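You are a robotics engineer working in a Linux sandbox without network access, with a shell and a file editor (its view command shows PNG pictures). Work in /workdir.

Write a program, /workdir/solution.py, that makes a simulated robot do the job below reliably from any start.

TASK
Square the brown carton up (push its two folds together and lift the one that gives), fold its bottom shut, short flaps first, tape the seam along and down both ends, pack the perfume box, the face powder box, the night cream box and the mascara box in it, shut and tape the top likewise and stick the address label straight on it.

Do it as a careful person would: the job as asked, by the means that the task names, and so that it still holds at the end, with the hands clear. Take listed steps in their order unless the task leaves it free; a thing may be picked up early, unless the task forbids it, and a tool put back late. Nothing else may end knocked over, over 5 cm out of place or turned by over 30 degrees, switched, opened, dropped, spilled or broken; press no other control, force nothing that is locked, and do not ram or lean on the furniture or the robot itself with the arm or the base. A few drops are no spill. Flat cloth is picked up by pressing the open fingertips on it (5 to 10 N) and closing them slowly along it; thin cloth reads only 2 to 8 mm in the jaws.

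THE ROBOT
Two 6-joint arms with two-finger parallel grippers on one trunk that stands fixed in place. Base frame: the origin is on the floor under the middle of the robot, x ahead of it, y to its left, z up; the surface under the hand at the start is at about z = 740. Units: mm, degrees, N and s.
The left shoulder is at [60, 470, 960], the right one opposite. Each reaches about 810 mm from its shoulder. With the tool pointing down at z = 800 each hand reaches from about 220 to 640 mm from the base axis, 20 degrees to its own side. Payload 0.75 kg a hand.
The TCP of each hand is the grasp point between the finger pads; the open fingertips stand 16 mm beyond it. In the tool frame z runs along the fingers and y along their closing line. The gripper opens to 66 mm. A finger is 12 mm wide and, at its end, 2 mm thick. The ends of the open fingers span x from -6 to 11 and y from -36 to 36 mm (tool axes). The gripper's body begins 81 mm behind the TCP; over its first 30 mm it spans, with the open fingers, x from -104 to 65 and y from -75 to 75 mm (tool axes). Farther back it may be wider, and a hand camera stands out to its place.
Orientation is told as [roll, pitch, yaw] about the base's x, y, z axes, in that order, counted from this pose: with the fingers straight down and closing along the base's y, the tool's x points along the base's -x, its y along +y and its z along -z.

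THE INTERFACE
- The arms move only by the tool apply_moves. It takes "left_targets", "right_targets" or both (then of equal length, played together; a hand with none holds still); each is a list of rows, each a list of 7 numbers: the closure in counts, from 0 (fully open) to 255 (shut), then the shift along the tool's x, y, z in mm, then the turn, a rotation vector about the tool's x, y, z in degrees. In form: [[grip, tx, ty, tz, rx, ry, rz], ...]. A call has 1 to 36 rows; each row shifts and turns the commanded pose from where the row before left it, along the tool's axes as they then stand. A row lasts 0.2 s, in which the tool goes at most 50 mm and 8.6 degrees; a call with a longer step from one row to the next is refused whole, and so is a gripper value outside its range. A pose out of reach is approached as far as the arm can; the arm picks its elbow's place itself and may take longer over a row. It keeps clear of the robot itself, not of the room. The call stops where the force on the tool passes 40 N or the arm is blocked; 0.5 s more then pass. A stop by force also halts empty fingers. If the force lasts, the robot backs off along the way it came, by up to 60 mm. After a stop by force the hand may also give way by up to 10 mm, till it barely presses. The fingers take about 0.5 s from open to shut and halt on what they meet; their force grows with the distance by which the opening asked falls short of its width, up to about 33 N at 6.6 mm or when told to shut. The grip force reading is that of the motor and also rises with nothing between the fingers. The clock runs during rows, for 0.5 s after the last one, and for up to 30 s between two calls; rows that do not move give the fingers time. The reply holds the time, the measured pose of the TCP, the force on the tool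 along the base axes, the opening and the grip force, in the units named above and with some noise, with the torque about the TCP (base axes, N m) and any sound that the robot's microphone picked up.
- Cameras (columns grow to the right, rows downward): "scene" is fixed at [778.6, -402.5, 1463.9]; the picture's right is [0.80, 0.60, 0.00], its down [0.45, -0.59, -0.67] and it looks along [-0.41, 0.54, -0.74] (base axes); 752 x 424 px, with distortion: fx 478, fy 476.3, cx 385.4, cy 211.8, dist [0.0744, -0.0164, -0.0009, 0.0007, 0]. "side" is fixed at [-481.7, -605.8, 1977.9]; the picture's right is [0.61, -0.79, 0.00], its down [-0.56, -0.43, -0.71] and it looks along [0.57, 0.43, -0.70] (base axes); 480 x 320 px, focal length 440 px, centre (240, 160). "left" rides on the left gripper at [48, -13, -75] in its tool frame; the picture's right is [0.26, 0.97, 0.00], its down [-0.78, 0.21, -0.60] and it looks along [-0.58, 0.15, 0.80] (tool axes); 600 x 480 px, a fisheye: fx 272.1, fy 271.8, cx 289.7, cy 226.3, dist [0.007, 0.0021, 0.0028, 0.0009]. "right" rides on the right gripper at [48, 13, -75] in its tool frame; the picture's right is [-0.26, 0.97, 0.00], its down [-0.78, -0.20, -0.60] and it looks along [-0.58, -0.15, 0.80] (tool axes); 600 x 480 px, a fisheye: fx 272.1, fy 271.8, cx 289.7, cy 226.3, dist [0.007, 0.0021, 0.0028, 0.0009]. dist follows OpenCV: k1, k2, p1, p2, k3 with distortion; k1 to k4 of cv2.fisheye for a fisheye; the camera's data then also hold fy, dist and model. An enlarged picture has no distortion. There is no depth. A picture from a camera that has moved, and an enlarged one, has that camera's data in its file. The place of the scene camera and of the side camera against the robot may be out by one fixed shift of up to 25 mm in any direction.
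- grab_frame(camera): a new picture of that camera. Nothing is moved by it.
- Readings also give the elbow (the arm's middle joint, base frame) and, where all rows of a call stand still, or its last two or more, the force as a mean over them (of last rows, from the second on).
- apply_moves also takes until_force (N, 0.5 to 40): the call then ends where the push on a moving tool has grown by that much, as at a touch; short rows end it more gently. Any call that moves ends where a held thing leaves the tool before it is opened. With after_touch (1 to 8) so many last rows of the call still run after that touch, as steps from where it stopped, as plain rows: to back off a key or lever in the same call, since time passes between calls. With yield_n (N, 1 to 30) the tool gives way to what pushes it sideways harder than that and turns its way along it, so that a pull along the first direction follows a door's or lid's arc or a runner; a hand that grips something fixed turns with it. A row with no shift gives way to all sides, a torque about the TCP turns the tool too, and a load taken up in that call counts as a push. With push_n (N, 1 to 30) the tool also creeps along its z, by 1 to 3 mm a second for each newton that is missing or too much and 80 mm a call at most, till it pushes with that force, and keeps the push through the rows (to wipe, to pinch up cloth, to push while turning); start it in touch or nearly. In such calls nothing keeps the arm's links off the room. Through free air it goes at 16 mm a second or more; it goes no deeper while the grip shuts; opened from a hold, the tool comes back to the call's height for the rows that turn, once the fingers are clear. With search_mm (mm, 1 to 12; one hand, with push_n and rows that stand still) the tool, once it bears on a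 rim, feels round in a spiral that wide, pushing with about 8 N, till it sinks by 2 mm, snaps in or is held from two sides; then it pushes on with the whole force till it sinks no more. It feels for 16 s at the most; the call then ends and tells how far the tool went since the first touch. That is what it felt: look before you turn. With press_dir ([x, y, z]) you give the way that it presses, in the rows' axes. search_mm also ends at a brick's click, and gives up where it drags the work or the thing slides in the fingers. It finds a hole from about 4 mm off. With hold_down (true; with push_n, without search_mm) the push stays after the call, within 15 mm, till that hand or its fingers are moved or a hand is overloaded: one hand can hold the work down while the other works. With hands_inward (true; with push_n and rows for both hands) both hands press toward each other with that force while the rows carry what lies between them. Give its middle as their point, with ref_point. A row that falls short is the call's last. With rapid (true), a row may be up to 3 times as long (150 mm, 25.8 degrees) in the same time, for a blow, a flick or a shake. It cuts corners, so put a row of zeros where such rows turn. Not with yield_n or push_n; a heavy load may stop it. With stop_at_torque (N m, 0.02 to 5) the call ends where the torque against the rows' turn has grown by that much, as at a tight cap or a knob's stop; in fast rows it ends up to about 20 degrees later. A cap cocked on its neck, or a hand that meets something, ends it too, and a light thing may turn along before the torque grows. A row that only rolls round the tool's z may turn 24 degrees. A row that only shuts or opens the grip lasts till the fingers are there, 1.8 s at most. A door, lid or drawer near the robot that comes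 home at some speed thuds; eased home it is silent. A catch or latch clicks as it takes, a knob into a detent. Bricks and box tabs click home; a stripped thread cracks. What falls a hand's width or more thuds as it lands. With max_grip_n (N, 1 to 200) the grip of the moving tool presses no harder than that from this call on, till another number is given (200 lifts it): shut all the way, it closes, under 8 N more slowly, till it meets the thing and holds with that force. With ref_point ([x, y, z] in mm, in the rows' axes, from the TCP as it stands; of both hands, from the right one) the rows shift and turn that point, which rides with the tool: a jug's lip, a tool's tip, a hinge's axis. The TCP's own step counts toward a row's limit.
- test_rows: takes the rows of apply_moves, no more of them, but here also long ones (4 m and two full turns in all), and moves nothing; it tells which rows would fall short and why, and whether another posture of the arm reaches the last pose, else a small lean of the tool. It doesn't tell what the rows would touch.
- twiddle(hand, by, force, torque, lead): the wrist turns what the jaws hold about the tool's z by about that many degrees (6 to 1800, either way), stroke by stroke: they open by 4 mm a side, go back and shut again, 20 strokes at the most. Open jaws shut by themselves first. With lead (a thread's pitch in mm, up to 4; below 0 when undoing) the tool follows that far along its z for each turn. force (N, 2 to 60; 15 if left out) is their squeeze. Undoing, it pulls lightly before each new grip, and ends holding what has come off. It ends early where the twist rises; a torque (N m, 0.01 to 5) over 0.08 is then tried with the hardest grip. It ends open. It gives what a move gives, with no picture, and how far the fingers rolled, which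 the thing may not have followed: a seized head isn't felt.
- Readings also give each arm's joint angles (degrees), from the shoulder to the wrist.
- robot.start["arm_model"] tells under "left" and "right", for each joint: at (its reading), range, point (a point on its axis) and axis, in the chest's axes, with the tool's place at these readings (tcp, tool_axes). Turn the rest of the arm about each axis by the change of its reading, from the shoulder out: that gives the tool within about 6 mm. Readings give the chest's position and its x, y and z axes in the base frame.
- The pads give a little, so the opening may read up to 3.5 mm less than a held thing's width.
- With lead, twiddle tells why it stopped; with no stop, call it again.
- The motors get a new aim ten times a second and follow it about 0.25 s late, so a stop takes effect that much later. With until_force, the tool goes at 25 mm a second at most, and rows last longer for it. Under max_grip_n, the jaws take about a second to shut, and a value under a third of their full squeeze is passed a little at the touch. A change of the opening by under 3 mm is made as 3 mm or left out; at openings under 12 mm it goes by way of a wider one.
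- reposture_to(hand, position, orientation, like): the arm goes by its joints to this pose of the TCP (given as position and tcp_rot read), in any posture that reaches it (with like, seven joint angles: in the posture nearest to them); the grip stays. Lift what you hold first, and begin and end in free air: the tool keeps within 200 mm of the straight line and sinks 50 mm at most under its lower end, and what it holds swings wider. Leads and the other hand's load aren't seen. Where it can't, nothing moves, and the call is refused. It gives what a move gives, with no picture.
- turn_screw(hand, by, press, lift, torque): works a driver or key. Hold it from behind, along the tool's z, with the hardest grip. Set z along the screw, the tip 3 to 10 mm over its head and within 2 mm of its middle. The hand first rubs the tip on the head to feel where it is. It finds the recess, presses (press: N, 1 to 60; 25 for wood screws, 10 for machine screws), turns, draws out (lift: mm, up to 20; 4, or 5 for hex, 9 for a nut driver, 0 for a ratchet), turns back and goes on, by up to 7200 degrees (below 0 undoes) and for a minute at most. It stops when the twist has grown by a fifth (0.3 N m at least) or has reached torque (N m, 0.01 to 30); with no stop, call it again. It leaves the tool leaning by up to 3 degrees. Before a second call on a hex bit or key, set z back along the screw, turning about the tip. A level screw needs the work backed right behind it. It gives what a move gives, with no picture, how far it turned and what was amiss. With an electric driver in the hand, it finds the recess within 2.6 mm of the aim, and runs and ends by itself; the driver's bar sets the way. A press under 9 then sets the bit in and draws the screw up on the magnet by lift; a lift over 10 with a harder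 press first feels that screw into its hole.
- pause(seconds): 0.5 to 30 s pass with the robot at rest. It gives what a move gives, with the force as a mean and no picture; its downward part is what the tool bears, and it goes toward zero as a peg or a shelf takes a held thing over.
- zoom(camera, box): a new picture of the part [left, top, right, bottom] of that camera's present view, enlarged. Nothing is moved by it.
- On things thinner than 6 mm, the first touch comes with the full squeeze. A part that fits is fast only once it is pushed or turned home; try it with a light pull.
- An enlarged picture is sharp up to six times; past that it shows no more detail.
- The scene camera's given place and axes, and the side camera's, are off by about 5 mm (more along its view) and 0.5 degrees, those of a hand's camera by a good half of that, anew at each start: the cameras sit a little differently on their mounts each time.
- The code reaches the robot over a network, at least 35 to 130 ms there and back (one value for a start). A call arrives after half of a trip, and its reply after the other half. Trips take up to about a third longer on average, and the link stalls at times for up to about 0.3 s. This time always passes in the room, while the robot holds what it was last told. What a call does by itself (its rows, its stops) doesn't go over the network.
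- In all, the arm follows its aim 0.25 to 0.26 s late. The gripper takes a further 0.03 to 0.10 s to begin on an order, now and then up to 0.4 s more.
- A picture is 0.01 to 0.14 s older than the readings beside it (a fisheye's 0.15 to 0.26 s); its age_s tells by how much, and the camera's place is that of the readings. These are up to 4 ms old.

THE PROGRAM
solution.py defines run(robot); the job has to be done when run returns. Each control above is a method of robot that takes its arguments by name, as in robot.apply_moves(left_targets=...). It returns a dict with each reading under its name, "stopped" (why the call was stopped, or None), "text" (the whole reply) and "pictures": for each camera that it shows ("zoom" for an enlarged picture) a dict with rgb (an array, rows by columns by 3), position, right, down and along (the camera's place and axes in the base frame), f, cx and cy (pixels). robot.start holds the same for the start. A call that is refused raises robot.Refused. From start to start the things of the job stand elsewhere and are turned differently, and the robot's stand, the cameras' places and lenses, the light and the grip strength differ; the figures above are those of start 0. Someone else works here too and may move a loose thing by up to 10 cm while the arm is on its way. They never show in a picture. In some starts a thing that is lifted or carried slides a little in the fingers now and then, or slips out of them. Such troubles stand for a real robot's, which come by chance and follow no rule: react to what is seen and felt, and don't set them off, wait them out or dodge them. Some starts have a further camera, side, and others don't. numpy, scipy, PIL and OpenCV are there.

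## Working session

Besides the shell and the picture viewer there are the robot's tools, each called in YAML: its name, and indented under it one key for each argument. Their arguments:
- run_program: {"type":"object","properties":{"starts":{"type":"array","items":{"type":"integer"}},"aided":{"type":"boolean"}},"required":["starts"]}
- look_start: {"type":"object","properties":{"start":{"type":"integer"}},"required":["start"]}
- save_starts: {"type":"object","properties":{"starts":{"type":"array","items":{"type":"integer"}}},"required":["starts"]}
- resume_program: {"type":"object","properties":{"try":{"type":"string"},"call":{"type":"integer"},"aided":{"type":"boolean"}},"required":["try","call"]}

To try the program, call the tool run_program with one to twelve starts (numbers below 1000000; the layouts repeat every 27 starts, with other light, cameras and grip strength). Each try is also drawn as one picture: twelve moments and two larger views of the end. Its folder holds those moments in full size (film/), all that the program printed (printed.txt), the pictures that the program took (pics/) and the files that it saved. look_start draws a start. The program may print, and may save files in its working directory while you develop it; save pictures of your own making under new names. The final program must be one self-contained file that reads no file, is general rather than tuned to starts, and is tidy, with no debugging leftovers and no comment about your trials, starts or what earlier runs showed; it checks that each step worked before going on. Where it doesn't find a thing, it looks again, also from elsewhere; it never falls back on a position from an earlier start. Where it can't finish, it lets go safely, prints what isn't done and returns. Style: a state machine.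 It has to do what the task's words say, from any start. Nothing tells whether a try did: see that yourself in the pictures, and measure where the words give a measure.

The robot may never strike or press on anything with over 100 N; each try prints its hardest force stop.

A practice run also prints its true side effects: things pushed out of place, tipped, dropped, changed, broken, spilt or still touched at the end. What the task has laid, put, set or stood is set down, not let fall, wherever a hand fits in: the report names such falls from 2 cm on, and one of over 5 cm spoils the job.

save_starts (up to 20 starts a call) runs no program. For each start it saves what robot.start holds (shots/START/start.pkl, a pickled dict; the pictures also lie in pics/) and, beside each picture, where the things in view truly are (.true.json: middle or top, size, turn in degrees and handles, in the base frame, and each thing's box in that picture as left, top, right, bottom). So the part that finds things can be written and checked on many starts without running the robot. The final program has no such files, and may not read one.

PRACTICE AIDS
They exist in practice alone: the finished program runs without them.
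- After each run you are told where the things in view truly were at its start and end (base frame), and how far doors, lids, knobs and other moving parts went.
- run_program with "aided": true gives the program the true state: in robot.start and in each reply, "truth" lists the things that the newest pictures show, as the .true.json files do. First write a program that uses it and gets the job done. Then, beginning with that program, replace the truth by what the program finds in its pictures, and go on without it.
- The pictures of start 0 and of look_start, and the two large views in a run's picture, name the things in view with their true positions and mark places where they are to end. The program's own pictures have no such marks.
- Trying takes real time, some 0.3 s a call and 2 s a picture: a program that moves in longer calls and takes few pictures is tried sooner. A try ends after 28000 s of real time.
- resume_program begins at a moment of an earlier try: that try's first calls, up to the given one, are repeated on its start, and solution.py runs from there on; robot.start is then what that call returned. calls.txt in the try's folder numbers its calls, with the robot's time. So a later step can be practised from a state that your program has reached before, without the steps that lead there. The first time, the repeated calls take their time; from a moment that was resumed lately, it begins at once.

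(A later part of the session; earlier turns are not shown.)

```bash
cd /workdir; ls dev; wc -l dev/*.py solution.py; cat dev/std.txt; cat dev/mk.sh
```

```text
c2.py
cal1.py
cal2.py
cal3.py
calib.py
core.py
core_old.py
cv.py
dbg.py
ed.py
exp1.txt
geo.py
harness.py
last.sh
layouts.py
lib0.py
m.py
mj.sh
mk.sh
mock.py
mockjob.py
off.py
offjob.py
ol.py
ov.py
p_1cam.py
p_2room.py
p_3see.py
p_4scout.py
p_5ways.py
p_5yplan.py
p_6job.py
pack1.py
pr.sh
rp.sh
s.py
sl.sh
st.sh
std.txt
stubs.py
study1.py
sv.py
t.py
zs.sh
    32 dev/c2.py
    48 dev/cal1.py
    33 dev/cal2.py
    17 dev/cal3.py
    32 dev/calib.py
   411 dev/core.py
   362 dev/core_old.py
    12 dev/cv.py
   152 dev/dbg.py
     7 dev/ed.py
    16 dev/geo.py
   160 dev/harness.py
    24 dev/layouts.py
    82 dev/lib0.py
    12 dev/m.py
    40 dev/mock.py
    13 dev/mockjob.py
     8 dev/off.py
    19 dev/offjob.py
    33 dev/ol.py
    18 dev/ov.py
    62 dev/p_1cam.py
   188 dev/p_2room.py
   243 dev/p_3see.py
   284 dev/p_4scout.py
   283 dev/p_5ways.py
   162 dev/p_5yplan.py
   897 dev/p_6job.py
    19 dev/pack1.py
    11 dev/s.py
    22 dev/stubs.py
    22 dev/study1.py
     9 dev/sv.py
    10 dev/t.py
  2696 solution.py
  6439 total
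def before(j): j.troubles.clear()
def after(j):
    global END
    if j.troubles.total()>2: END=j.state
    if j.state=='back_off': tell()
#!/bin/bash
# mk.sh < experiment : builds solution.py from the parts, the harness and stdin
cd /workdir; cat dev/core.py $(ls dev/p_*.py 2>/dev/null) dev/harness.py - > solution.py; python3 -m py_compile solution.py
```

```bash
cd /workdir; cat dev/p_6job.py | head -620
```

```text
# ---------------------------------------------------------------- the job

TRIES = 4      # of one state
BACK_TO = {"find_things": "survey", "square": "drag", "hold_short_flaps": "fold_short_flaps", "trap_short_flaps": "fold_short_flaps",
           "fold_long_flaps": "press_left_flap", "shut_lid": "press_left_flap", "start_tape": "put_gun_back",
           "run_tape": "put_gun_back", "check_tape": "press_left_flap", "lay_label": "take_label"}
"""Where the job is taken up again after a state has failed, if not at that state."""


class Job:
    """The state machine: each state does one step, checks it and names the next state."""

    def __init__(self, robot):
        self.rig = Rig(robot)
        self.left, self.right = self.rig.arms
        self.room = Room(self.rig)
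        self.scout = Scout(self.rig, self.room)
        self.state = self.again = "survey"
        self.troubles, self.strokes = Counter(), 0
        self.holding, self.taken = dict.fromkeys(self.rig.arms), {}
        self.boxes, self.piles = {}, Counter()
        self.to_do = ["square the carton up", "shut and tape its bottom", *["pack the " + name for name in PACKING],
                      "shut and tape its top", "stick the label straight on it"]

    def advance(self):
        state = self.state
        try:
            self.state = getattr(self, state)()
        except (Trouble, self.rig.robot.Refused) as why:
            print("%s: %s" % (state, why))
            self.troubles[state] += 1
            if state != "back_off":
                self.again = BACK_TO.get(state, state) if self.troubles[state] < TRIES else "give_up"
            self.state = "back_off" if self.troubles["back_off"] + self.troubles["give_up"] < 2 * TRIES else "done"

    def tick(self, step):
        self.to_do = [other for other in self.to_do if other != step]
        self.troubles.clear()

    def back_off(self):
        """After a step that failed, put a box or the carton back and get the hands off the work, unless they are needed."""
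        for arm in self.rig.arms:
            name, held = self.holding[arm], arm.grip == SHUT and arm.width > 0.8
            if name == "gun" and held:
                self.rig.move(arm, arm.pose.shifted(max(TABLE + 330 - arm.pose.p[2], 0) * EZ), step=15)
            elif name in self.taken and held:
                self.put_back(arm)
            elif name not in ("lid", "label"):
                if name:
                    self.room.blocks[name] = self.taken[name][1]
                self.holding[arm], self.room.carried[arm], arm.load = None, np.zeros((0, 4)), NO_LOAD
                if arm.pose.p[2] < TABLE + 260:
                    if arm.grip > 200:
                        self.rig.set_grip({arm: opening(arm.width + 14)})
                    ways = [way for way in (arm.pose.back(35), arm.pose.back(35).shifted(40 * EZ)) if arm.slack(way) > 3]
                    self.rig.move(arm, arm.goal, *ways, step=15)
        return self.again

    def put_back(self, arm):
        """Set what the hand holds down where it was taken."""
        name = self.holding[arm]
        hand, thing = self.taken[name]
        self.room.enter(arm, [from_above(hand, 50)], None, tuple(self.room.blocks)[1:])
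        self.rig.move(arm, hand, step=6)
        self.let_go(arm, arm.width + 14, hand.back(45))
        self.room.blocks[name] = thing

    def give_up(self):
        """Put the gun back, let go of the lid and get both hands clear."""
        if self.holding[self.left] == "gun":
            self.put_gun_back()
        self.holding[self.right] = None
        self.back_off()
        return "finish"

    def finish(self):
        self.scout.park(*self.rig.arms)
        return "done"

    def take_up(self, arm, name, hand, height):
        """Lift the thing that the hand has gripped at this pose."""
        thing = self.room.blocks.pop(name)
        self.holding[arm], self.taken[name] = name, (hand, thing)
        self.room.carried[arm] = placed(hand.inv(), thinned(balls_of(getattr(thing, "blocks", [thing])), 18))
        self.rig.move(arm, hand.shifted(height * EZ), step=15)

    def let_go(self, arm, width, *ways, step=15):
        self.rig.set_grip({arm: opening(width)})
        self.holding[arm], self.room.carried[arm] = None, np.zeros((0, 4))
        self.rig.move(arm, *ways, step=step)

    # ---- finding out where things are

    def survey(self):
        self.room.blocks.update(things=Block(Pose((700, 0, TABLE)), (1000, 3000, 200)),
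                                poster=Block(Pose((880, 0, 900)), (400, 3000, 400)), wall=wall_beyond(620))
        round_carton, beside = self.scout.survey()
        self.flat, shares = calibrate(self.rig.arms, round_carton)
        print("flat", self.flat, shares.min())  # DEV
        for arm in self.rig.arms:
            arm.q_goal = arm.q + arm.offset
            if sum(s.arm is arm and share > 0.6 for s, share in zip(round_carton, shares)) < 6:
                raise Trouble("the pictures of the flat carton do not agree")
        self.sights = round_carton + beside
        for s in self.sights:
            s.place()
        return "find_things"

    def find_things(self):
        sights, blocks = self.sights, self.room.blocks
        edge, end = table_ends(sights)
        area = vec(edge + 8, end - 1080), vec(520, 1070)

        def sure(name, found, least):
            print(name, getattr(found[0], "place", found[0]), round(found[1], 2))  # DEV
            if found[1] < least:
                raise Trouble("the %s is not to be seen" % name)
            return found[0]

        self.gun = lying(sure("tape gun", find_gun(sights, area), 0.3), GUN_Z)
        self.label = sure("label", find_label(sights, area), 0.25)
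        known = {"carton": flat_carton(lying(self.flat)), "gun": gun_blocks(self.gun), "feeder": feeder_blocks(self.label)}
        for name in BOXES:
            self.boxes[name] = sure(name, Box(name).found(sights, sum(known.values(), []), area), 0.5)
            known[name] = [self.boxes[name]]
        del blocks["things"], blocks["poster"]
        blocks.update(clutter=Clutter(sights, sum(known.values(), []), edge, end), gun=Group(known["gun"]),
                      feeder=Group(known["feeder"]), wall=wall_beyond(end))
        self.plan = Plan(self.rig, self.room, edge, self.flat, self.gun)
        blocks.update(self.boxes, carton=Group(known["carton"]))
        self.sights = []
        return "clear"

    def note_box(self, box):
        self.boxes[box.name] = self.room.blocks[box.name] = box

    @property
    def lies_flat(self):
        return "square the carton up" in self.to_do

    def search_box(self, name):
        """Look for a box round where it was last seen, then all over the table; it may have fallen on its side."""
        blocks, last = self.room.blocks, self.boxes[name].foot.p
        others = [box for box in self.boxes.values() if box.name != name] + blocks["gun"].blocks + blocks["feeder"].blocks
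        levels = [(TABLE, others + blocks["carton"].blocks)] + [(ON_FLAT, others)] * self.lies_flat
        blocks[name] = Block(Pose(last), (260, 260, 100))
        near = [last], (last[:2] - 170, vec(340, 340))
        all_over = [(x, y, TABLE) for y in (-220, 50, 300, 500) for x in (400, 560)], (vec(self.plan.edge, -400), vec(480, 1080))
        sights = []
        for targets, area in (near, all_over):
            for target in targets:
                arm = self.left if target[1] > 30 else self.right
                sights += self.scout.look_round([arm], target, ((10, 150), (35, 100), (35, -150)), 280)
            finds = [Box(name, z=z, tipped=tipped).found(sights, taken, area) for z, taken in levels for tipped in (False, True)]
            print("   search", name, [(b.place, round(s, 2)) for b, s in finds])  # DEV
            box, share = max(finds, key=lambda find: find[1] - 0.05 * find[0].tipped)
            if share > 0.5:
                return self.note_box(box)
        raise Trouble("the %s is not to be seen" % name)

    def measure_carton(self, sights, shape, guess, spread):
        """Fit the carton's shape to the pictures, and keep clear of it from now on."""
        x, share, error = fit(sights, shape, guess, spread, "card", (16, 10, 6, 3))
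        print("   carton", x, round(share, 2), error)  # DEV
        if share < 0.75:
            x, share, error = fit(sights, shape, search_carton(sights, shape, guess), spread, "card", (16, 10, 6, 3))
            print("   carton searched", x, round(share, 2), error)  # DEV
        if share < 0.6 or error[:3].max() > 3:
            raise Trouble("the carton is not as it should be")
        self.room.blocks["carton"] = Group(shape(x))
        return x

    # ---- handling the boxes

    def reach_box(self, arm, box, paths, grip):
        """Go to the beginning of the best of these paths at a box and measure that anew; returns the path's number and the box."""
        but = (box.name, "table", "carton") if self.lies_flat else (box.name, "table")
        rank = self.room.enter(arm, [[box.foot @ pose for pose in path] for path in paths], grip, but)
        seen, share = box.fitted([self.scout.shot(arm)])
        print("   box", box.name, seen.place - box.place, round(share, 2))  # DEV
        if share < 0.45:
            self.search_box(box.name)
            raise Trouble("the %s is not where it was" % box.name)
        self.note_box(seen)
        return rank, seen

    def take_box(self, arm, box, grips):
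        """Pick a box up with the best of these grips; returns that one's number."""
        rank, box = self.reach_box(arm, box, [head_on(grip, 90) for grip in grips], OPEN)
        hand = box.foot @ grips[rank]
        self.rig.settle({arm: hand.back(38)})
        self.rig.move(arm, hand, step=10)
        self.rig.set_grip({arm: SHUT}, 12)
        self.check_held(arm, box)
        self.take_up(arm, box.name, hand, 50)
        return rank

    @staticmethod
    def check_held(arm, box):
        if not -6 < arm.width - box.size[1] < 3:
            raise Trouble("the %s is not in the %s hand" % (box.name, arm.name))

    def set_box(self, arm, box, grip, height=45.0):
        """Set the held box down so that it is this one."""
        hand = box.foot @ grip
        self.room.enter(arm, [from_above(hand, height)], None)
        self.rig.settle({arm: hand.shifted(0.25 * height * EZ)}, 2.0)
        self.rig.move(arm, hand.shifted(-EZ), step=5)
        self.check_held(arm, box)
        self.let_go(arm, box.size[1] + 14, hand.back(25), hand.back(25).shifted((height - 15) * EZ))
        self.note_box(box)
        self.troubles.clear()

    def relay_place(self, box, lean):
        """Where on the flat carton the right hand can set a box so that the left one reaches it."""
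        places = [place_of(lying(self.flat) @ lying((x, y, 0), 0)) * (1, 1, 0) + (0, 0, 90) for x in (-70, 0, 70) for y in range(-125, 126, 25)]
        return max((box.at(place, ON_FLAT) for place in places),
                   key=lambda b: min(self.right.slack(b.foot @ box_grip(b, lean)), self.left.slack(b.foot @ box_grip(b, 30, 180))))

    def turn_box(self, arm, box, askew):
        """Push a far box round, so that the stretched arm can grip it."""
        turns = [turn for turn in (askew, askew - np.sign(askew) * box.period) if abs(turn) < 0.62 * box.period]
        pushes = [nudging(arm, box, side, np.clip(turn, -0.4 * box.period, 0.4 * box.period), swing)
                  for turn in turns for side in range(0, 4, box.period // 90) for swing in (0, 15, -15, 28, -28)]
        paths = [path for path, end in sorted(pushes, key=lambda push: distance(arm, push[1]))
                 if distance(arm, end) < max(distance(arm, box.place), 685)]
        rank, box = self.reach_box(arm, box, paths, SHUT)
        above, *hands = [box.foot @ pose for pose in paths[rank]]
        self.rig.settle({arm: above.shifted(-20 * EZ)})
        self.rig.move(arm, *hands, step=6)
        self.search_box(box.name)

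    def fetch(self, box):
        """Take a box one step toward a place where it can wait: turn it, hand it over or set it there."""
        left, right = self.rig.arms
        reach = {arm: max(arm.slack(box.foot @ box_grip(box, *way)) for way in product(BOX_LEANS, box.turns)) for arm in (left, right)}
        arm = left if reach[left] > min(reach[right], 20) else right
        nearer = left if box.place[1] > 0 else right
        askew = wrap(bearing(nearer, box.place) - box.place[2], box.period)
        if reach[arm] < 14 and abs(askew) > 10:
            self.count_stroke("the %s does not turn" % box.name)
            self.scout.park(right if nearer is left else left)
            return self.turn_box(nearer, box, askew)
        facing = bearing(arm, box.place) - box.place[2]
        ways = list(product(BOX_LEANS, sorted(box.turns, key=lambda turn: abs(wrap(turn - facing)))))
        if arm is right:
            ways = [way for way in ways if arm.slack(self.relay_place(box, way[0]).foot @ box_grip(box, way[0])) > 15]
        self.scout.park(right if arm is left else left)
        lean, _ = ways[self.take_box(arm, box, [box_grip(box, *way) for way in ways])]
        grip = box_grip(box, lean)
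        self.set_box(arm, self.plan.waiting_place(box, grip) if arm is left else self.relay_place(box, lean), grip)

    def count_stroke(self, or_else):
        """Keep a step that is repeated till it has worked from going on for ever."""
        self.strokes += 1
        if self.strokes % 14 == 0:
            raise Trouble(or_else)

    def clear(self):
        """Move the boxes that are in the way or out of the left hand's reach."""
        for box in sorted(self.boxes.values(), key=lambda box: (-box.z, -box.place[1])):
            if box.z > TABLE or min(self.plan.waiting_room(box)) < 3:
                self.fetch(box)
                return "clear"
        self.strokes = 0
        return "drag"

    # ---- squaring the carton up

    def drag(self):
        """Slide the flat carton to where there is room to square it."""
        sights = self.scout.look_round(self.rig.arms, (*self.flat[:2], TABLE), [(25, 110)], 320)
        place = max((find_flat(s) for s in sights), key=lambda found: found[2])[0]
        self.flat = self.measure_carton(sights, lambda x: flat_carton(lying(x)), turn_to_slit(sights, place), (10, 10, 5))
        stops = self.plan.drag_stops(self.flat)
        self.count_stroke("the flat carton does not follow the fingers")
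        if np.abs((stops[-1] - stops[0]) * (1, 1, 3)).max() < 3 + self.strokes:
            self.strokes = 0
            return "square"
        self.stroke(self.flat, next((stop for stop in stops[1:] if np.abs((stop - self.flat) * (1, 1, 3)).max() > 18), stops[-1]))
        return "drag"

    def stroke(self, start, end):
        """Press two fingertips on the flat carton and move it; a single one can only shift it."""
        rig, tracks = self.rig, {}
        offsets = {arm: drag_offset(arm, start, end) for arm in rig.arms}
        slack = {arm: min(map(arm.slack, dragging(arm, start, end, offsets[arm], 13))) for arm in rig.arms}
< truncated lines 290-342 >
...UARING[2:4], 6) + SQUARING[3:4], **where)
        closer = np.ptp(where["folds"]) - np.hypot(np.ptp(tips_at(1)), np.ptp(tips_at(2)))
        print("   closer", closer, tips_at(2))  # DEV
        if not 5 < closer < 24:
            press(stepped([SQUARING[3], SQUARING[0], slack], 8), **where)
            raise Trouble("the carton did not give")
        press(stepped(SQUARING[3:], 5) + SQUARING[-1:], **where)
        print("   top", tips_at(1), tips_at(2))  # DEV
        self.overbend(frame, where["folds"][0])
        return "stand_up"

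    def overbend(self, frame, fold):
        """Let the left hand take the carton over from above and press it far past square, so that it springs back to it."""
        rig, left, right = self.rig, self.left, self.right

        def press(keys):
            rig.play({left: [frame @ overbending(key, fold) for key in keys]},
                     pushes={left: [(frame.R @ (0, along, -down), TIP) for _, along, down, _ in keys]})

        rig.move(left, *[frame @ pose for pose in round_the_top(fold)], step=15)
        press(stepped([(104, 0, 0, 25), (104, 0, 0, 0), OVERBENDING[0]], 4))
        rig.move(right, right.goal.back(15), right.goal.back(60), step=10)
        tell("R off")  # DEV
        press(stepped(OVERBENDING[:4], 5))
        print("   over", frame.inv() @ left.pose @ vec(10, 0, 16))  # DEV
        press(stepped(OVERBENDING[3:], 5))
        self.room.blocks["carton"] = Group(flat_carton(frame, 86))

    def stand_up(self):
        """Take the carton by its upper bottom flap and stand it on its top flaps."""
        rig, right = self.rig, self.right
        sights = self.scout.look_round(rig.arms, lying(self.flat) @ vec(0, 70, 70), [(30, 110), (50, 170, 30)], 320)
        x = self.measure_carton(sights, lambda x: carton_blocks(lying_middle(lying(x), x[3]), x[3], (x[4], 0, 0, 0)),
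                                (*self.flat, 85, 0), (12, 12, 6, 15, 3))
        self.flat, shear = x[:3], x[3]
        if shear < 75:
            raise Trouble("the carton has not stayed square")
        middle, grip = lying_middle(lying(x), shear), held_wall(shear) @ lifting_grip(x[4])
        hand = middle @ grip
        before = hand.shifted(45 * middle.R[:, 2])
        self.room.enter(right, [from_above(before, 50) + [hand, hand.shifted(130 * EZ)]], opening(36), ("carton", "table", "deck"))
        rig.settle({right: before})
        rig.move(right, hand, step=10)
        rig.set_grip({right: SHUT})
        self.check_flap(right)
        self.take_up(right, "carton", hand, 130)
        self.carton = lying(self.plan.station, TABLE + ON_FLAPS)
        stood = self.carton @ grip
        self.room.enter(right, [from_above(stood, 90)], None)
        self.check_flap(right)
        tell('hanging')  # DEV
        rig.move(right, stood, step=8)
        self.let_go(right, 24, stood.shifted(50 * EZ))
        self.room.blocks["carton"] = Group(carton_blocks(self.carton))
        self.stance, self.shear, self.flaps = Pose(ON_FLAPS * EZ), shear, np.zeros(4)
        self.tick("square the carton up")
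        return "crease_flaps"

    @staticmethod
    def check_flap(arm):
        print("   flap", arm.width)  # DEV
        if not 0.8 < arm.width < 7:
            raise Trouble("the flap is not in the %s hand" % arm.name)

    # ---- shutting the carton

    @property
    def turned(self):
        """Whether the carton has been turned over, so that its top flaps are the open ones."""
        return self.stance.p[2] < ON_FLAPS

    def see_carton(self, arms, views=((30, 110), (55, 170, 30)), down=()):
        """Measure where the carton is and how its flaps stand, some of which should be down; returns the pictures."""
        down = np.isin(ALL_FLAPS, down)
        sights = self.scout.look_round(arms, self.carton @ (30 * EZ), views, 330)
        x = self.measure_carton(sights, lambda x: carton_blocks(lying(x) @ self.stance, x[3], x[4:], [90 * self.turned] * 4),
                                (*place_of(self.carton @ self.stance.inv()), self.shear, *np.where(down, 90, self.flaps)),
                                (10, 10, 5, 3, *np.where(down, 3, 12)))
        self.carton, self.shear, self.flaps = lying(x) @ self.stance, x[3], np.where(down, self.flaps, x[4:])
        check_carton(self)  # DEV
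        if np.any(x[4:][down] < 80):
            raise Trouble("the flaps are not down")
        return sights

    def press(self, rows):
        """Play rows of a pose and a push of the fingertips, both in the carton's frame."""
        self.rig.play({arm: [self.carton @ pose for pose, _ in steps] for arm, steps in rows.items()},
                      pushes={arm: [(self.carton.R @ force, TIP) for _, force in steps] for arm, steps in rows.items()})

    def enter(self, arm, poses, grip):
        """Go to the first of these poses of the carton's frame, so that the arm can follow them all."""
        self.room.enter(arm, [[self.carton @ pose for pose in poses]], grip)

    def enter_any(self, arm, path, choices, grip):
        """The same for the path of the first choice that suits the arm; returns that choice."""
        return choices[self.room.enter(arm, [[self.carton @ pose for pose in path(choice)] for choice in choices], grip)]

    def move(self, arm, *poses, **options):
        self.rig.move(arm, *[self.carton @ pose for pose in poses], **options)

    def push_flap(self, arm, hand, which, keys):
        """Push a flap through keys of angle, distance and force, while the other hand's grip takes the sideways push."""
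        holder = self.right if arm is self.left else self.left
        tips, forces = zip(*[(self.carton @ hand(angle, off), self.carton.R @ into_flap(which, angle, newtons))
                             for angle, off, newtons in stepped(keys, 5)])
        self.rig.play({arm: list(tips), holder: [holder.goal]},
                      pushes={arm: [(force, TIP) for force in forces],
                              holder: [(force * (-1, -1, 0), holder.goal.inv() @ tip @ TIP) for tip, force in zip(tips, forces)]})

    @staticmethod
    def check_arrived(or_else, *arms):
        if any(arm.pose.gap(arm.goal)[0] > 14 for arm in arms):
            raise Trouble(or_else)

    def note_flaps(self, *angles):
        self.flaps = vec(angles)
        self.room.blocks["carton"] = Group(carton_blocks(self.carton, self.shear, angles, [90 * self.turned] * 4))

    def crease_flaps(self):
        """Bend each short flap between the fingers; a push on them as they are would shear the carton flat."""
        rig, left = self.rig, self.left
        self.see_carton(rig.arms)
        for which in (NEAR, FAR):
            if self.flaps[which] > SPRUNG - 5:
                continue
            angles = np.r_[np.linspace(self.flaps[which], CREASED, 9), np.linspace(CREASED, SPRUNG, 4)]
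            grips = [creasing(which, angle, self.shear) for angle in angles]
            self.enter(left, [grips[0].back(55), *grips, grips[-1].back(55)], opening(40))
            self.move(left, grips[0], step=10)
            rig.set_grip({left: SHUT})
            self.check_flap(left)
            self.carton = lying(self.plan.station + (0, 0, (90 - self.shear) / 2), self.carton.p[2])
            self.move(left, grips[0], step=5, turn=2)
            self.press({left: [(grip, -2 * EZ) for grip in grips]})
            report(self, "creased")  # DEV
            self.let_go(left, 26, self.carton @ grips[-1].back(55))
            self.note_flaps(*np.where(np.arange(4) == which, SPRUNG, self.flaps))
        return "fold_short_flaps"

    def fold_short_flaps(self):
        """Fold both short flaps at once."""
        rig, left, right = self.rig, self.left, self.right
        self.see_carton(rig.arms)
        self.carton, self.shear = self.carton @ Pose(R=rot((self.shear - 90) / 2 * EZ)), 90.0
        hands = {left: (FAR, on_far_flap, OPEN), right: (NEAR, on_near_flap, SHUT)}
        keys = {}
        for arm, (which, hand, grip) in hands.items():
            start = self.flaps[which]
            self.enter(arm, from_above(hand(start, 22), 45) + [hand(a) for a in (start, 50, 105)], grip)
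            self.move(arm, hand(start, 22), step=15)
            keys[arm] = [(start, 8, 0), (start, 0, 0), *[(max(a, start), 0, n) for a, n in FOLDING]]
        rig.settle({arm: self.carton @ hand(self.flaps[which], 8) for arm, (which, hand, _) in hands.items()}, 1.5)
        self.press({arm: [(hand(angle, off), into_flap(which, angle, newtons)) for angle, off, newtons in stepped(keys[arm], 4)]
                    for arm, (which, hand, _) in hands.items()})
        report(self, "short")  # DEV
        self.flaps[[FAR, NEAR]] = HALF_OPEN
        return "hold_short_flaps"

    def hold_short_flaps(self):
        """Slide the left hand along till it has a finger on each short flap, which frees the right one."""
        left, right, back = self.left, self.right, 0.0
        holding = [(on_near_flap(100), vec(1, 0, -3.5))]

        def overlaps():
            edges = flap_edges(self.scout.shot(left), Pose(left.pose @ TIP, self.carton.R))
            print("   edges", edges)  # DEV
            return 35 - edges * (-1, 1)

        for _ in range(5):
            ahead = np.clip(np.nan_to_num(overlaps()[1] - 5), -20, 20)
            if abs(ahead) < 1.5:
                break
            self.press({left: [(on_far_flap(88, 0, back + t * ahead), -vec(np.sign(ahead), 0, 1)) for t in np.linspace(0, 1, 8)], right: holding})
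            back += ahead
        self.press({left: [(on_far_flap(92, 0, back), -down * EZ) for down in (1, 2, 3, 4)]})
        self.move(right, on_near_flap(92, 12), on_near_flap(92, 12).back(70), step=12)
        report(self, "R off")  # DEV
        if not np.all(np.abs(overlaps() - 5) < 9):
            raise Trouble("a short flap has come up")
        self.carton = self.carton.shifted(self.carton.R @ ((13 - back) * EX))
        self.see_carton([right], down=(FAR, NEAR))
        return "trap_short_flaps"

    def trap_short_flaps(self):
        """Fold the right flap far enough to keep the short ones down."""
        rig, left, right = self.rig, self.left, self.right
        start = self.flaps[RIGHT]

        def path(lean):
            return head_on(flap_grip(RIGHT, start, lean=lean), 65) + [flap_grip(RIGHT, angle, lean=lean) for angle in (38, TRAPPING)]

        self.lean = self.enter_any(right, path, (60, 55, 50, 45, 65, 70), opening(30))
        self.move(right, path(self.lean)[1], step=10)
        rig.set_grip({right: SHUT})
        self.check_flap(right)
        self.bend_right_flap(start, TRAPPING)
        report(self, "right 65")  # DEV
        self.check_flap(right)
        rig.move(left, left.goal.shifted(15 * EZ), left.goal.shifted(95 * EZ), step=12)
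        self.note_flaps(TRAPPING, 88, self.flaps[LEFT], 88)
        return "fold_long_flaps"

    def bend_right_flap(self, start, end):
        self.move(self.right, *[flap_grip(RIGHT, angle, lean=self.lean) for angle in np.linspace(start, end, 8)], turn=3)

    def reach_left_flap(self):
        start = self.flaps[LEFT]
        self.enter(self.left, from_above(on_left_flap(start, 22), 45) + [on_left_flap(a) for a in (start, 50, 90)], SHUT)
        self.move(self.left, on_left_flap(start, 22), step=15)
        return [(start, 22, 0), (start, 0, 0)]

    def fold_long_flaps(self):
        """Fold the left flap down, while the right hand steadies the carton by the right one and then creases that."""
        left, right = self.left, self.right
        keys = self.reach_left_flap() + [(a, 0, n) for a, n in BENDING] + [(90, 0, 7)]
        self.push_flap(left, on_left_flap, LEFT, keys[:4] + [(20, 0, 3)])
        report(self, "left")  # DEV
        self.check_arrived("the left flap does not give", left, right)
        self.bend_right_flap(TRAPPING, 38)
        self.push_flap(left, on_left_flap, LEFT, [(20, 0, 3)] + keys[3:])
        report(self, "left")  # DEV
        self.check_arrived("the left flap does not go down", left, right)
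        self.flaps[LEFT] = HALF_OPEN
        self.carton = self.carton.shifted((right.pose.p - right.goal.p) * (1, 1, 0))
        self.let_go(right, 18, right.goal.back(70))
        report(self, "R out")  # DEV
        self.note_flaps(34, 90, HALF_OPEN, 90)
        return "shut_lid"

    def press_left_flap(self):
        """Press the left flap down again, after the long flaps have been let go without tape on them."""
        self.see_carton(self.rig.arms)
        keys = stepped(self.reach_left_flap() + [(90, 0, 2), (90, 0, 7)], 6)
        self.press({self.left: [(on_left_flap(angle, off), -newtons * EZ) for angle, off, newtons in keys]})
        return "shut_lid"

    def shut_lid(self):
        """Push the right flap down and hold both long flaps with the right hand."""
        rig, left, right = self.rig, self.left, self.right
        along = self.enter_any(right, lambda x: [straddling(22, x).back(30)] + [straddling(a, x) for a in (22, 45, 70, 90)], (50, 35, 20), OPEN)
        self.move(right, straddling(22, along), step=12)
        keys = stepped([(22, 0), (45, 1), (70, 6), (90, 14), (90, 14)], 5)
        self.press({right: [(straddling(angle, along), -newtons * EZ) for angle, newtons in keys]})
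        self.flaps[RIGHT] = max(self.flaps[RIGHT], HALF_OPEN)
        self.check_arrived("the flaps do not go down", right)
        rig.move(left, left.goal.back(20), left.goal.back(70), step=15)
        report(self, "held")  # DEV
        self.see_carton([left], ((30, 110), (55, 170, 30), (45, 60, -30)), ALL_FLAPS)
        self.holding[right] = "lid"
        return "take_gun"

    # ---- taping

    def note_gun(self, pose):
        self.gun, self.room.blocks["gun"] = pose, Group(gun_blocks(pose))

    def take_gun(self):
        """Grip the tape gun as it lies, roll it upright and see how it sits in the fingers."""
        rig, left = self.rig, self.left
        for _ in range(3):
            hands = [gun @ GUN_GRIP for gun in gun_rising(self.gun, self.plan.slide(self.gun)) + [gun_aloft(self.gun)]]
            self.room.enter(left, [from_above(hands[0], 110) + hands[1:]], opening(58), ("gun", "table", "clutter"))
            place, share, _ = fit_gun([self.scout.shot(left)], place_of(self.gun))
            print("   gun", place - place_of(self.gun), round(share, 2))  # DEV
            if share > 0.5:
                break
            self.search_gun()
        else:
            raise Trouble("the tape gun does not stay in sight")
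        self.note_gun(lying(place, GUN_Z))
        hands = [gun @ GUN_GRIP for gun in gun_rising(self.gun, self.plan.slide(self.gun)) + [gun_aloft(self.gun)]]
        rig.settle({left: hands[0].shifted(52 * EZ)})
        rig.move(left, hands[0], step=10)
        rig.set_grip({left: SHUT})
        self.check_gun()
        self.take_up(left, "gun", hands[0], 0)
        rig.play({left: hands[1:13]})
        left.load = GUN_LOAD
        rig.move(left, *hands[13:], step=18, turn=5)
```

```bash
cd /workdir; sed -n 288,345p dev/p_6job.py; echo ......; sed -n 620,900p dev/p_6job.py
```

```text
        offsets = {arm: drag_offset(arm, start, end) for arm in rig.arms}
        slack = {arm: min(map(arm.slack, dragging(arm, start, end, offsets[arm], 13))) for arm in rig.arms}
        if min(slack.values()) < 10:
            offsets, end = {max(slack, key=slack.get): np.zeros(3)}, vec(*self.plan.square[:2], start[2])
        for arm, offset in offsets.items():
            options = [dragging(arm, start, end, offset, lean) for lean in (13, 3)]
            tracks[arm] = options[self.room.enter(arm, [from_above(t[0], 40) + t[1:] for t in options], SHUT)]
        rig.move_all({arm: [track[0].shifted(4 * EZ)] for arm, track in tracks.items()}, 12)
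        rig.play({arm: track[:1] * 3 + track[1:] + track[-1:] for arm, track in tracks.items()},
                 pushes={arm: [(-newtons * EZ, TIP) for newtons in (2, 4, 5)]
                         + [(5 * (unit(b.p - a.p) - EZ), TIP) for a, b in zip(track, track[1:])]
                         for arm, track in tracks.items()})
        print("   stroke", start, end, *[(arm.pose.p - track[-1].p, arm.force) for arm, track in tracks.items()])  # DEV
        self.flat, self.room.blocks["carton"] = end, Group(flat_carton(lying(end)))
        rig.move_all({arm: [track[-1].shifted(d * EZ) for d in (4, 40)] for arm, track in tracks.items()}, 15)

    def square(self):
        """Push the carton's folds together and lift the right one, till its walls have been past square."""
        rig, frame, left, right = self.rig, lying(self.flat), self.left, self.right
        tips = dict(zip(rig.arms, FOLD_TIPS))
        harder = 1.3 if self.troubles["square"] else 1.0

        def hands(key=SQUARING[0], **where):
            return {arm: frame @ pose for arm, pose in zip(rig.arms, squaring(key, **where))}

        def tips_at(axis):
            return vec([(frame.inv() @ arm.pose @ tips[arm])[axis] for arm in rig.arms])

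        def press(keys, least=0.0, **where):
            forces = {left: [(0, -max(harder * key[1], least), -3) for key in keys],
                      right: [(0, harder * key[1], -key[2]) for key in keys]}
            rig.play({arm: [hands(key, **where)[arm] for key in keys] for arm in rig.arms},
                     pushes={arm: [(frame.R @ force, tips[arm]) for force in forces[arm]] for arm in rig.arms})

        slack, outside = (2, 0, *SQUARING[0][2:]), hands(folds=(177, -176))
        for arm, width in ((left, 0), (right, FOLD_JAWS)):
            self.room.enter(arm, [from_above(outside[arm]) + [hands(key)[arm] for key in SQUARING]], opening(width))
        rig.settle({arm: pose.shifted(14 * EZ) for arm, pose in outside.items()}, 1.5)
        rig.play({arm: sample(arm.goal, [pose] * 3, 4) for arm, pose in outside.items()},
                 pushes={arm: (-6 * EZ, tips[arm]) for arm in rig.arms})
        where = dict(rests=tips_at(2), folds=tips_at(1)[1] + vec(342, 0))
        if np.any(where["rests"] > (8, 13)):
            raise Trouble("a finger has landed on the carton")
        for newtons in (3, 5, 7, 9, 11, 13):
            rig.move(left, hands(**where)[left], step=2, push=(frame.R @ (0, -newtons, -3), CORNER))
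            if np.ptp(tips_at(1)) < 345:
                break
        press(stepped([slack, SQUARING[0]], 8), newtons + 1, **where)
        print("   met", newtons, where, tips_at(1), tips_at(2))  # DEV
        if np.ptp(tips_at(1)) < 330:
            raise Trouble("a finger has slipped off its fold")
        where["folds"] = tips_at(1)
        press(stepped(SQUARING[:3], 6) + SQUARING[2:3], **where)
        print("   16", np.hypot(np.ptp(tips_at(1)), np.ptp(tips_at(2))) - np.ptp(where["folds"]), tips_at(2))  # DEV
        press(stepped(SQUARING[2:4], 6) + SQUARING[3:4], **where)
        closer = np.ptp(where["folds"]) - np.hypot(np.ptp(tips_at(1)), np.ptp(tips_at(2)))
        print("   closer", closer, tips_at(2))  # DEV
        if not 5 < closer < 24:
......
        rig.move(left, *hands[13:], step=18, turn=5)
        self.slip = np.zeros(6)
        self.see_gun()
        return "start_tape"

    def search_gun(self):
        sights = self.scout.look_round([self.left], self.gun @ vec(90, 0, 0), ((10, 150), (30, 100), (25, -150)), 330)
        place, share = find_gun(sights, (self.gun.p[:2] - 150, vec(450, 350)))
        if share < 0.3:
            raise Trouble("the tape gun is not to be seen")
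        self.note_gun(lying(place, GUN_Z))

    def has_gun(self):
        return 17 < self.left.width < 34

    def check_gun(self):
        if not self.has_gun():
            raise Trouble("the tape gun is not in the hand")

    @property
    def gun_grip(self):
        """The hand's pose on the gun; making up for all of its cocking would pry the fingers open."""
        return slipped(np.r_[self.slip[:5], np.clip(self.slip[5], -4, 4)])

    def see_gun(self):
        """Measure how the gun sits in the fingers."""
        self.check_gun()
        sight, hand, best = self.scout.shot(self.left), self.left.pose, (0.5, self.slip)
        for turn, shift in product((0, -8, 8, -16, 16), (0, 4, -4)):
            x, share, _ = fit([sight], lambda x: gun_reds(hand @ slipped(x).inv()), self.slip * (1, 0, 1, 0, 1, 1) + (0, 0, shift, 0, turn, 0),
                              (3, 0.7, 3, 1.2, 6, 4), "reddish", (10, 6, 3, 2), 4.0, "not reddish")
            if share > best[0]:
                best = share, x
            if share > 0.82:
                break
        self.slip = best[1]; self.share = best[0]

    def roll(self, *keys, step=5.0):
        """Take the gun's roller through these keys, keeping it on the seam; returns where it has got to."""
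        left = self.left
        for *place, along, up in keys:
            self.move(left, gun_at(*place).shifted(self.steering * EY) @ self.gun_grip, step=step, turn=3,
                      push=(self.carton.R @ (along, 0, up), self.gun_grip.inv() @ ROLLER))
            self.see_gun()
            reached, meant = (self.carton.inv() @ hand @ slipped(self.slip).inv() @ ROLLER for hand in (left.pose, left.goal))
            self.steering = np.clip(0.4 * self.steering - 0.6 * (reached - meant)[1], -8, 8)
            gunrep(self, vec(*place, along, up).round())  # DEV
        return reached

    def start_tape(self):
        """Lay the tape up the near end and onto the lid; it rips off the roll as it is laid."""
        rig, left = self.rig, self.left
        self.room.enter(left, [[self.carton @ gun_at(*key) @ self.gun_grip for key in TAPING]], None, ("carton", "table", "clutter"))
        self.see_gun()
        self.steering = 0.0
        rig.heard.clear()
        self.move(left, gun_at(*TAPING[1]) @ self.gun_grip, step=12)
        rig.settle({left: left.goal}, 1.5)
        self.roll(*UP_THE_END, *ONTO_THE_LID)
        if rig.heard["rip"] < 2 or rig.heard["snap"]:
            raise Trouble("the tape has not caught")
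        return "run_tape"

    def run_tape(self):
        """With the right hand beside the seam, lay the tape along it and down the far end, and cut it."""
        rig, left, right = self.rig, self.left, self.right
        self.holding[right] = None
        rig.move(right, right.goal.shifted(15 * EZ), step=5)
        self.move(right, beside_seam().shifted(15 * EZ), beside_seam().shifted(10 * EZ), step=15)
        self.press({right: [(beside_seam().shifted(up * EZ), -newtons * EZ) for up, newtons in stepped([(10, 0), (0, 0), (0, 18)], 3)]})
        self.roll(*ALONG_THE_SEAM, step=7)
        self.roll(*OVER_THE_EDGE, step=4)
        for depth in range(18, 90, 7):
            if self.roll((ENDS, LID - depth, *OVER_THE_EDGE[-1][2:]), step=3)[2] < LID - LEG + 5:
                break
        self.roll(*CUTTING)
        self.move(left, gun_at(ENDS + 40, LID + 60, 60) @ self.gun_grip, step=15)
        print("   heard", rig.heard)  # DEV
        rig.move(right, right.goal.shifted(20 * EZ), right.goal.shifted(20 * EZ).back(60), step=12)
        return "put_gun_back"

    def put_gun_back(self):
        rig, left = self.rig, self.left
        self.see_gun()
        hands = [gun @ self.gun_grip for gun in gun_rising(self.gun, self.plan.slide(self.gun)) + [gun_aloft(self.gun)]][::-1]
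        self.room.enter(left, [hands], None, ("table", "clutter"))
        rig.move(left, hands[1].shifted(10 * EZ), *hands[2:8], step=18, turn=5)
        left.load = NO_LOAD
        rig.play({left: hands[8:]})
        self.let_go(left, 50, hands[-1].shifted(80 * EZ))
        self.note_gun(self.gun)
        return "take_gun" if self.holding[self.right] else "check_tape"

    def check_tape(self):
        """See whether the tape runs all the way; if not, the seam is taped again."""
        sights = self.see_carton(self.rig.arms, down=ALL_FLAPS)
        sights += self.scout.look_round([self.left], self.carton @ vec(LENGTH / 2, 0, 20), ((50, 50, 150),), 200)
        near_end, seam, far_end = np.split(tape_shown(sights, self.carton, LEG - 10), (4, -4))
        if seam.any():
            self.flaps[:] = 90
        if near_end.all() and seam.all() and far_end.all():
            self.tick("shut and tape its " + ("top" if self.turned else "bottom"))
        elif self.troubles["check_tape"] < 2 or not seam.any():
            raise Trouble("the tape does not run all the way")
        return "take_label" if self.turned else "tip_over"

    # ---- turning the carton over and packing it

    def tip_over(self):
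        """Take the carton between both hands and lay it on its far end."""
        rig = self.rig
        self.see_carton(rig.arms, ((30, 110),))
        start = place_of(self.carton)
        frames = [lying(start + share * (self.plan.turning - start)) @ tipping(share) for share in np.linspace(0, 1, 33)]
        for arm in rig.arms:
            self.room.enter(arm, [[frames[0] @ tongs(arm, 30), *[frame @ tongs(arm) for frame in frames[::4]]]], OPEN)
        rig.settle({arm: frames[0] @ tongs(arm, 8) for arm in rig.arms}, 1.5)

        def carry(steps):
            rig.play({arm: [frame @ tongs(arm, off) for frame, off, _ in steps] for arm in rig.arms},
                     pushes={arm: [(-arm.side * newtons * frame.R[:, 1], TIP) for frame, _, newtons in steps] for arm in rig.arms})

        carry([(frames[0], *key) for key in stepped([(8, 0), (0, 0), (0, 12)], 4)])
        print("   tongs", [frames[0].inv() @ arm.pose @ TIP for arm in rig.arms])  # DEV
        if abs(np.linalg.norm(self.left.pose @ TIP - self.right.pose @ TIP) - WIDTH - 2 * CARD) > 12:
            raise Trouble("the carton is not between the hands")
        carry([(frame, 0, 12) for frame in frames + frames[-1:]])
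        print("   tongs", [frames[-1].inv() @ arm.pose @ TIP for arm in rig.arms])  # DEV
        carry([(frames[-1], *key) for key in stepped([(0, 12), (0, 0), (30, 0)], 4)])
        self.stance = righting(0)
        self.carton = lying(self.plan.turning) @ self.stance
        self.note_flaps(0, 0, 0, 0)
        return "set_upright"

    def set_upright(self):
        """Take the carton by a top flap and stand it on its bottom."""
        rig, left = self.rig, self.left
        self.see_carton(rig.arms, ((30, 110), (45, 170, 30)))
        start, grip = place_of(self.carton @ self.stance.inv()), righting_grip(self.flaps[LEFT])
        hands = [lying(start + share * (self.plan.station - start)) @ righting(share) @ grip for share in np.linspace(0, 1, 33)]
        self.room.enter(left, [[hands[0].back(50), *hands[::4]]], opening(40))
        rig.move(left, hands[0], step=10)
        rig.set_grip({left: SHUT})
        self.check_flap(left)
        rig.play({left: hands})
        self.check_flap(left)
        self.stance = Pose(ON_BOTTOM * EZ)
        self.carton = lying(self.plan.station) @ self.stance
        self.move(left, grip, push=(-2 * EZ, TIP))
        report(self, "upright")  # DEV
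        self.note_flaps(*self.flaps)
        self.spread_flaps()
        return "pack"

    def spread_flaps(self):
        """Bend both long flaps outward, to make room for the hand; the left hand has hold of the left one."""
        left, right, start = self.left, self.right, self.flaps[RIGHT]
        self.enter(right, from_above(spreading(start, 18), 55) + [spreading(angle) for angle in (start, WIDE, SPREAD)], SHUT)
        self.move(right, spreading(start, 18), step=12)
        self.push_flap(right, spreading, RIGHT, [(start, 18, 0), (start, 0, 0), *[(-a, 0, -n) for a, n in BENDING[:-1]], (SPREAD, 0, -3)])
        report(self, "right out")  # DEV
        self.press({left: [(righting_grip(angle), -2 * EZ) for angle in np.linspace(self.flaps[LEFT], SPREAD - 10, 18)]})
        report(self, "left out")  # DEV
        easing = np.linspace(0, 1, 10)
        self.press({left: [(righting_grip(angle), 0 * EZ) for angle in SPREAD + easing * (WIDE - SPREAD)],
                    right: [(spreading(SPREAD + t * (WIDE - SPREAD), 12 * t), 0 * EZ) for t in easing]})
        self.move(right, spreading(WIDE, 12).shifted(50 * EZ), step=12)
        self.let_go(left, 30, self.carton @ righting_grip(WIDE).back(70))
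        self.note_flaps(WIDE, 0, WIDE, 0)

    def pack(self):
        """Put the next box into the carton."""
        name = next((name for name in PACKING if name in self.boxes), None)
        if name is None:
            return "crease_flaps"
        box, along = self.boxes[name], PACKING[name][0]
        if not self.piles:
            self.see_carton(self.rig.arms)
        if self.plan.packing_room(box) < -3:
            self.count_stroke("there is no room to take the " + name)
            self.fetch(box)
            return "pack"
        foot = self.carton @ Pose((along, 0, FLOOR + max(self.piles[along], 17 - box.size[2] / 2)))
        self.take_box(self.left, box, [packing_grip(box, turn) for turn in box.turns])
        self.set_box(self.left, box.at(place_of(foot), foot.p[2]), packing_grip(box), self.carton.p[2] + 135 - foot.p[2])
        packrep(self, self.boxes[name])  # DEV
        self.piles[along] += box.size[2]
        del self.boxes[name], self.room.blocks[name]
        self.tick("pack the " + name)
        return "pack"

    # ---- the label

    def see_label(self):
        """Measure where the label hangs off its feeder, which may have been moved."""
        middle = vec(*self.label[:2], LABEL_Z)
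        sights = self.scout.look_round([self.right], middle, ((15, 150), (30, 100)), 230)
        place, share, _ = fit_label(sights, self.label)
        print("   label", place - self.label, round(share, 2))  # DEV
        if share < 0.4:
            sights += self.scout.look_round([self.right], middle, ((10, 150), (35, 100), (35, -150), (35, 40)), 300)
            place, share = find_label(sights, (middle[:2] - 170, vec(340, 340)))
        if share < 0.25:
            raise Trouble("the label is not to be seen")
        self.label = place
        self.room.blocks["feeder"] = Group(feeder_blocks(place))

    def take_label(self):
        """Pinch the edge of the label that stands off the feeder, and peel it up."""
        rig, right = self.rig, self.right
        if self.holding[right]:
            return "lay_label"
        self.see_label()
        label = lying(self.label, LABEL_Z)
        ways = [(lean, *way) for way in product((0, 20, -20), (1, -1)) for lean in (18, 26)
                if right.entries(dense([self.carton @ LABEL_PLACE @ hand for hand in labelling(*way)]))]
        paths = [[*head_on(label @ label_grip(*way), 50), label @ label_grip(*way, 45)] for way in ways]
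        rank = self.room.enter(right, paths, opening(24), ("feeder",))
        self.label_way, (_, hand, lifted) = ways[rank][1:], paths[rank]
        rig.settle({right: hand.back(25)})
        rig.move(right, hand, step=6)
        rig.set_grip({right: SHUT})
        rig.move(right, hand.shifted(10 * EZ), step=3)
        rig.move(right, lifted, step=6)
        self.holding[right], self.room.carried[right] = "label", placed(hand.inv(), balls_of([Block(label, LABEL)]))
        return "lay_label"

    def lay_label(self):
        """Lay the label's far edge on the lid, press it on with the left hand and slide the right one out."""
        rig, left, right = self.rig, self.left, self.right
        high, over, down, out = labelling(*self.label_way)
        self.enter(right, [LABEL_PLACE @ hand for hand in (high, over, down, out)], None)
        rig.settle({right: self.carton @ LABEL_PLACE @ over})
        held = right.pose @ label_grip(0, *self.label_way).inv()
        sights = self.scout.look_round([left], held.p, ((20, 60), (25, 120)), 220)
        x, share, _ = fit(sights, lambda x: [Block(held @ lying(x, 0), LABEL)], (0, 0, 0), (4, 4, 10), "white", (12, 6, 3), 3.0, "not white")
        print("   label in hand", x, round(share, 2))  # DEV
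        if share < 0.3:
            self.holding[right] = None
            raise Trouble("the label is not in the hand")
        place = LABEL_PLACE @ lying(x, 0).inv()
        rig.settle({right: self.carton @ place @ over})
        self.move(right, place @ down, step=3)
        self.enter(left, [on_label(-10, height) for height in (60, 0)], opening(36))
        self.dab(-10)
        self.let_go(right, 6, self.carton @ place @ out, step=4)
        return "press_label"

    def dab(self, along):
        """Press the label on with both left fingertips."""
        left = self.left
        self.rig.move(left, left.goal.shifted(max(self.carton.p[2] + LID + 28 - left.goal.p[2], 0) * EZ), step=5)
        self.rig.settle({left: self.carton @ on_label(along, 12)}, 1.5)
        self.press({left: [(on_label(along, height), -newtons * EZ) for height, newtons in stepped([(12, 0), (0, 0), (0, 10)], 4)]})

    def press_label(self):
        for along in (2, 14):
            self.dab(along)
        self.move(self.left, on_label(along, 50), step=10)
        return "check_label"

    def check_label(self):
        goal = self.carton @ LABEL_PLACE
        self.scout.park(self.right)
        sights = self.scout.look_round([self.left], goal.p, ((15, 60), (20, 130)), 220)
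        place, share, _ = fit_label(sights, place_of(goal), goal.p[2], (14, 7, 3))
        print("   label on lid", place - place_of(goal), round(share, 2)); labelrep(self, "end")  # DEV
        if share < 0.6 or abs(place[2] - place_of(goal)[2]) > 5:
            raise Trouble("the label does not lie straight on the lid")
        self.tick("stick the label straight on it")
        return "finish"


def run(robot):
    job = Job(robot)
    while job.state != "done":
        job.advance()
    print("Not done: " + "; ".join(job.to_do) if job.to_do else "The carton is packed, taped and labelled.")
```

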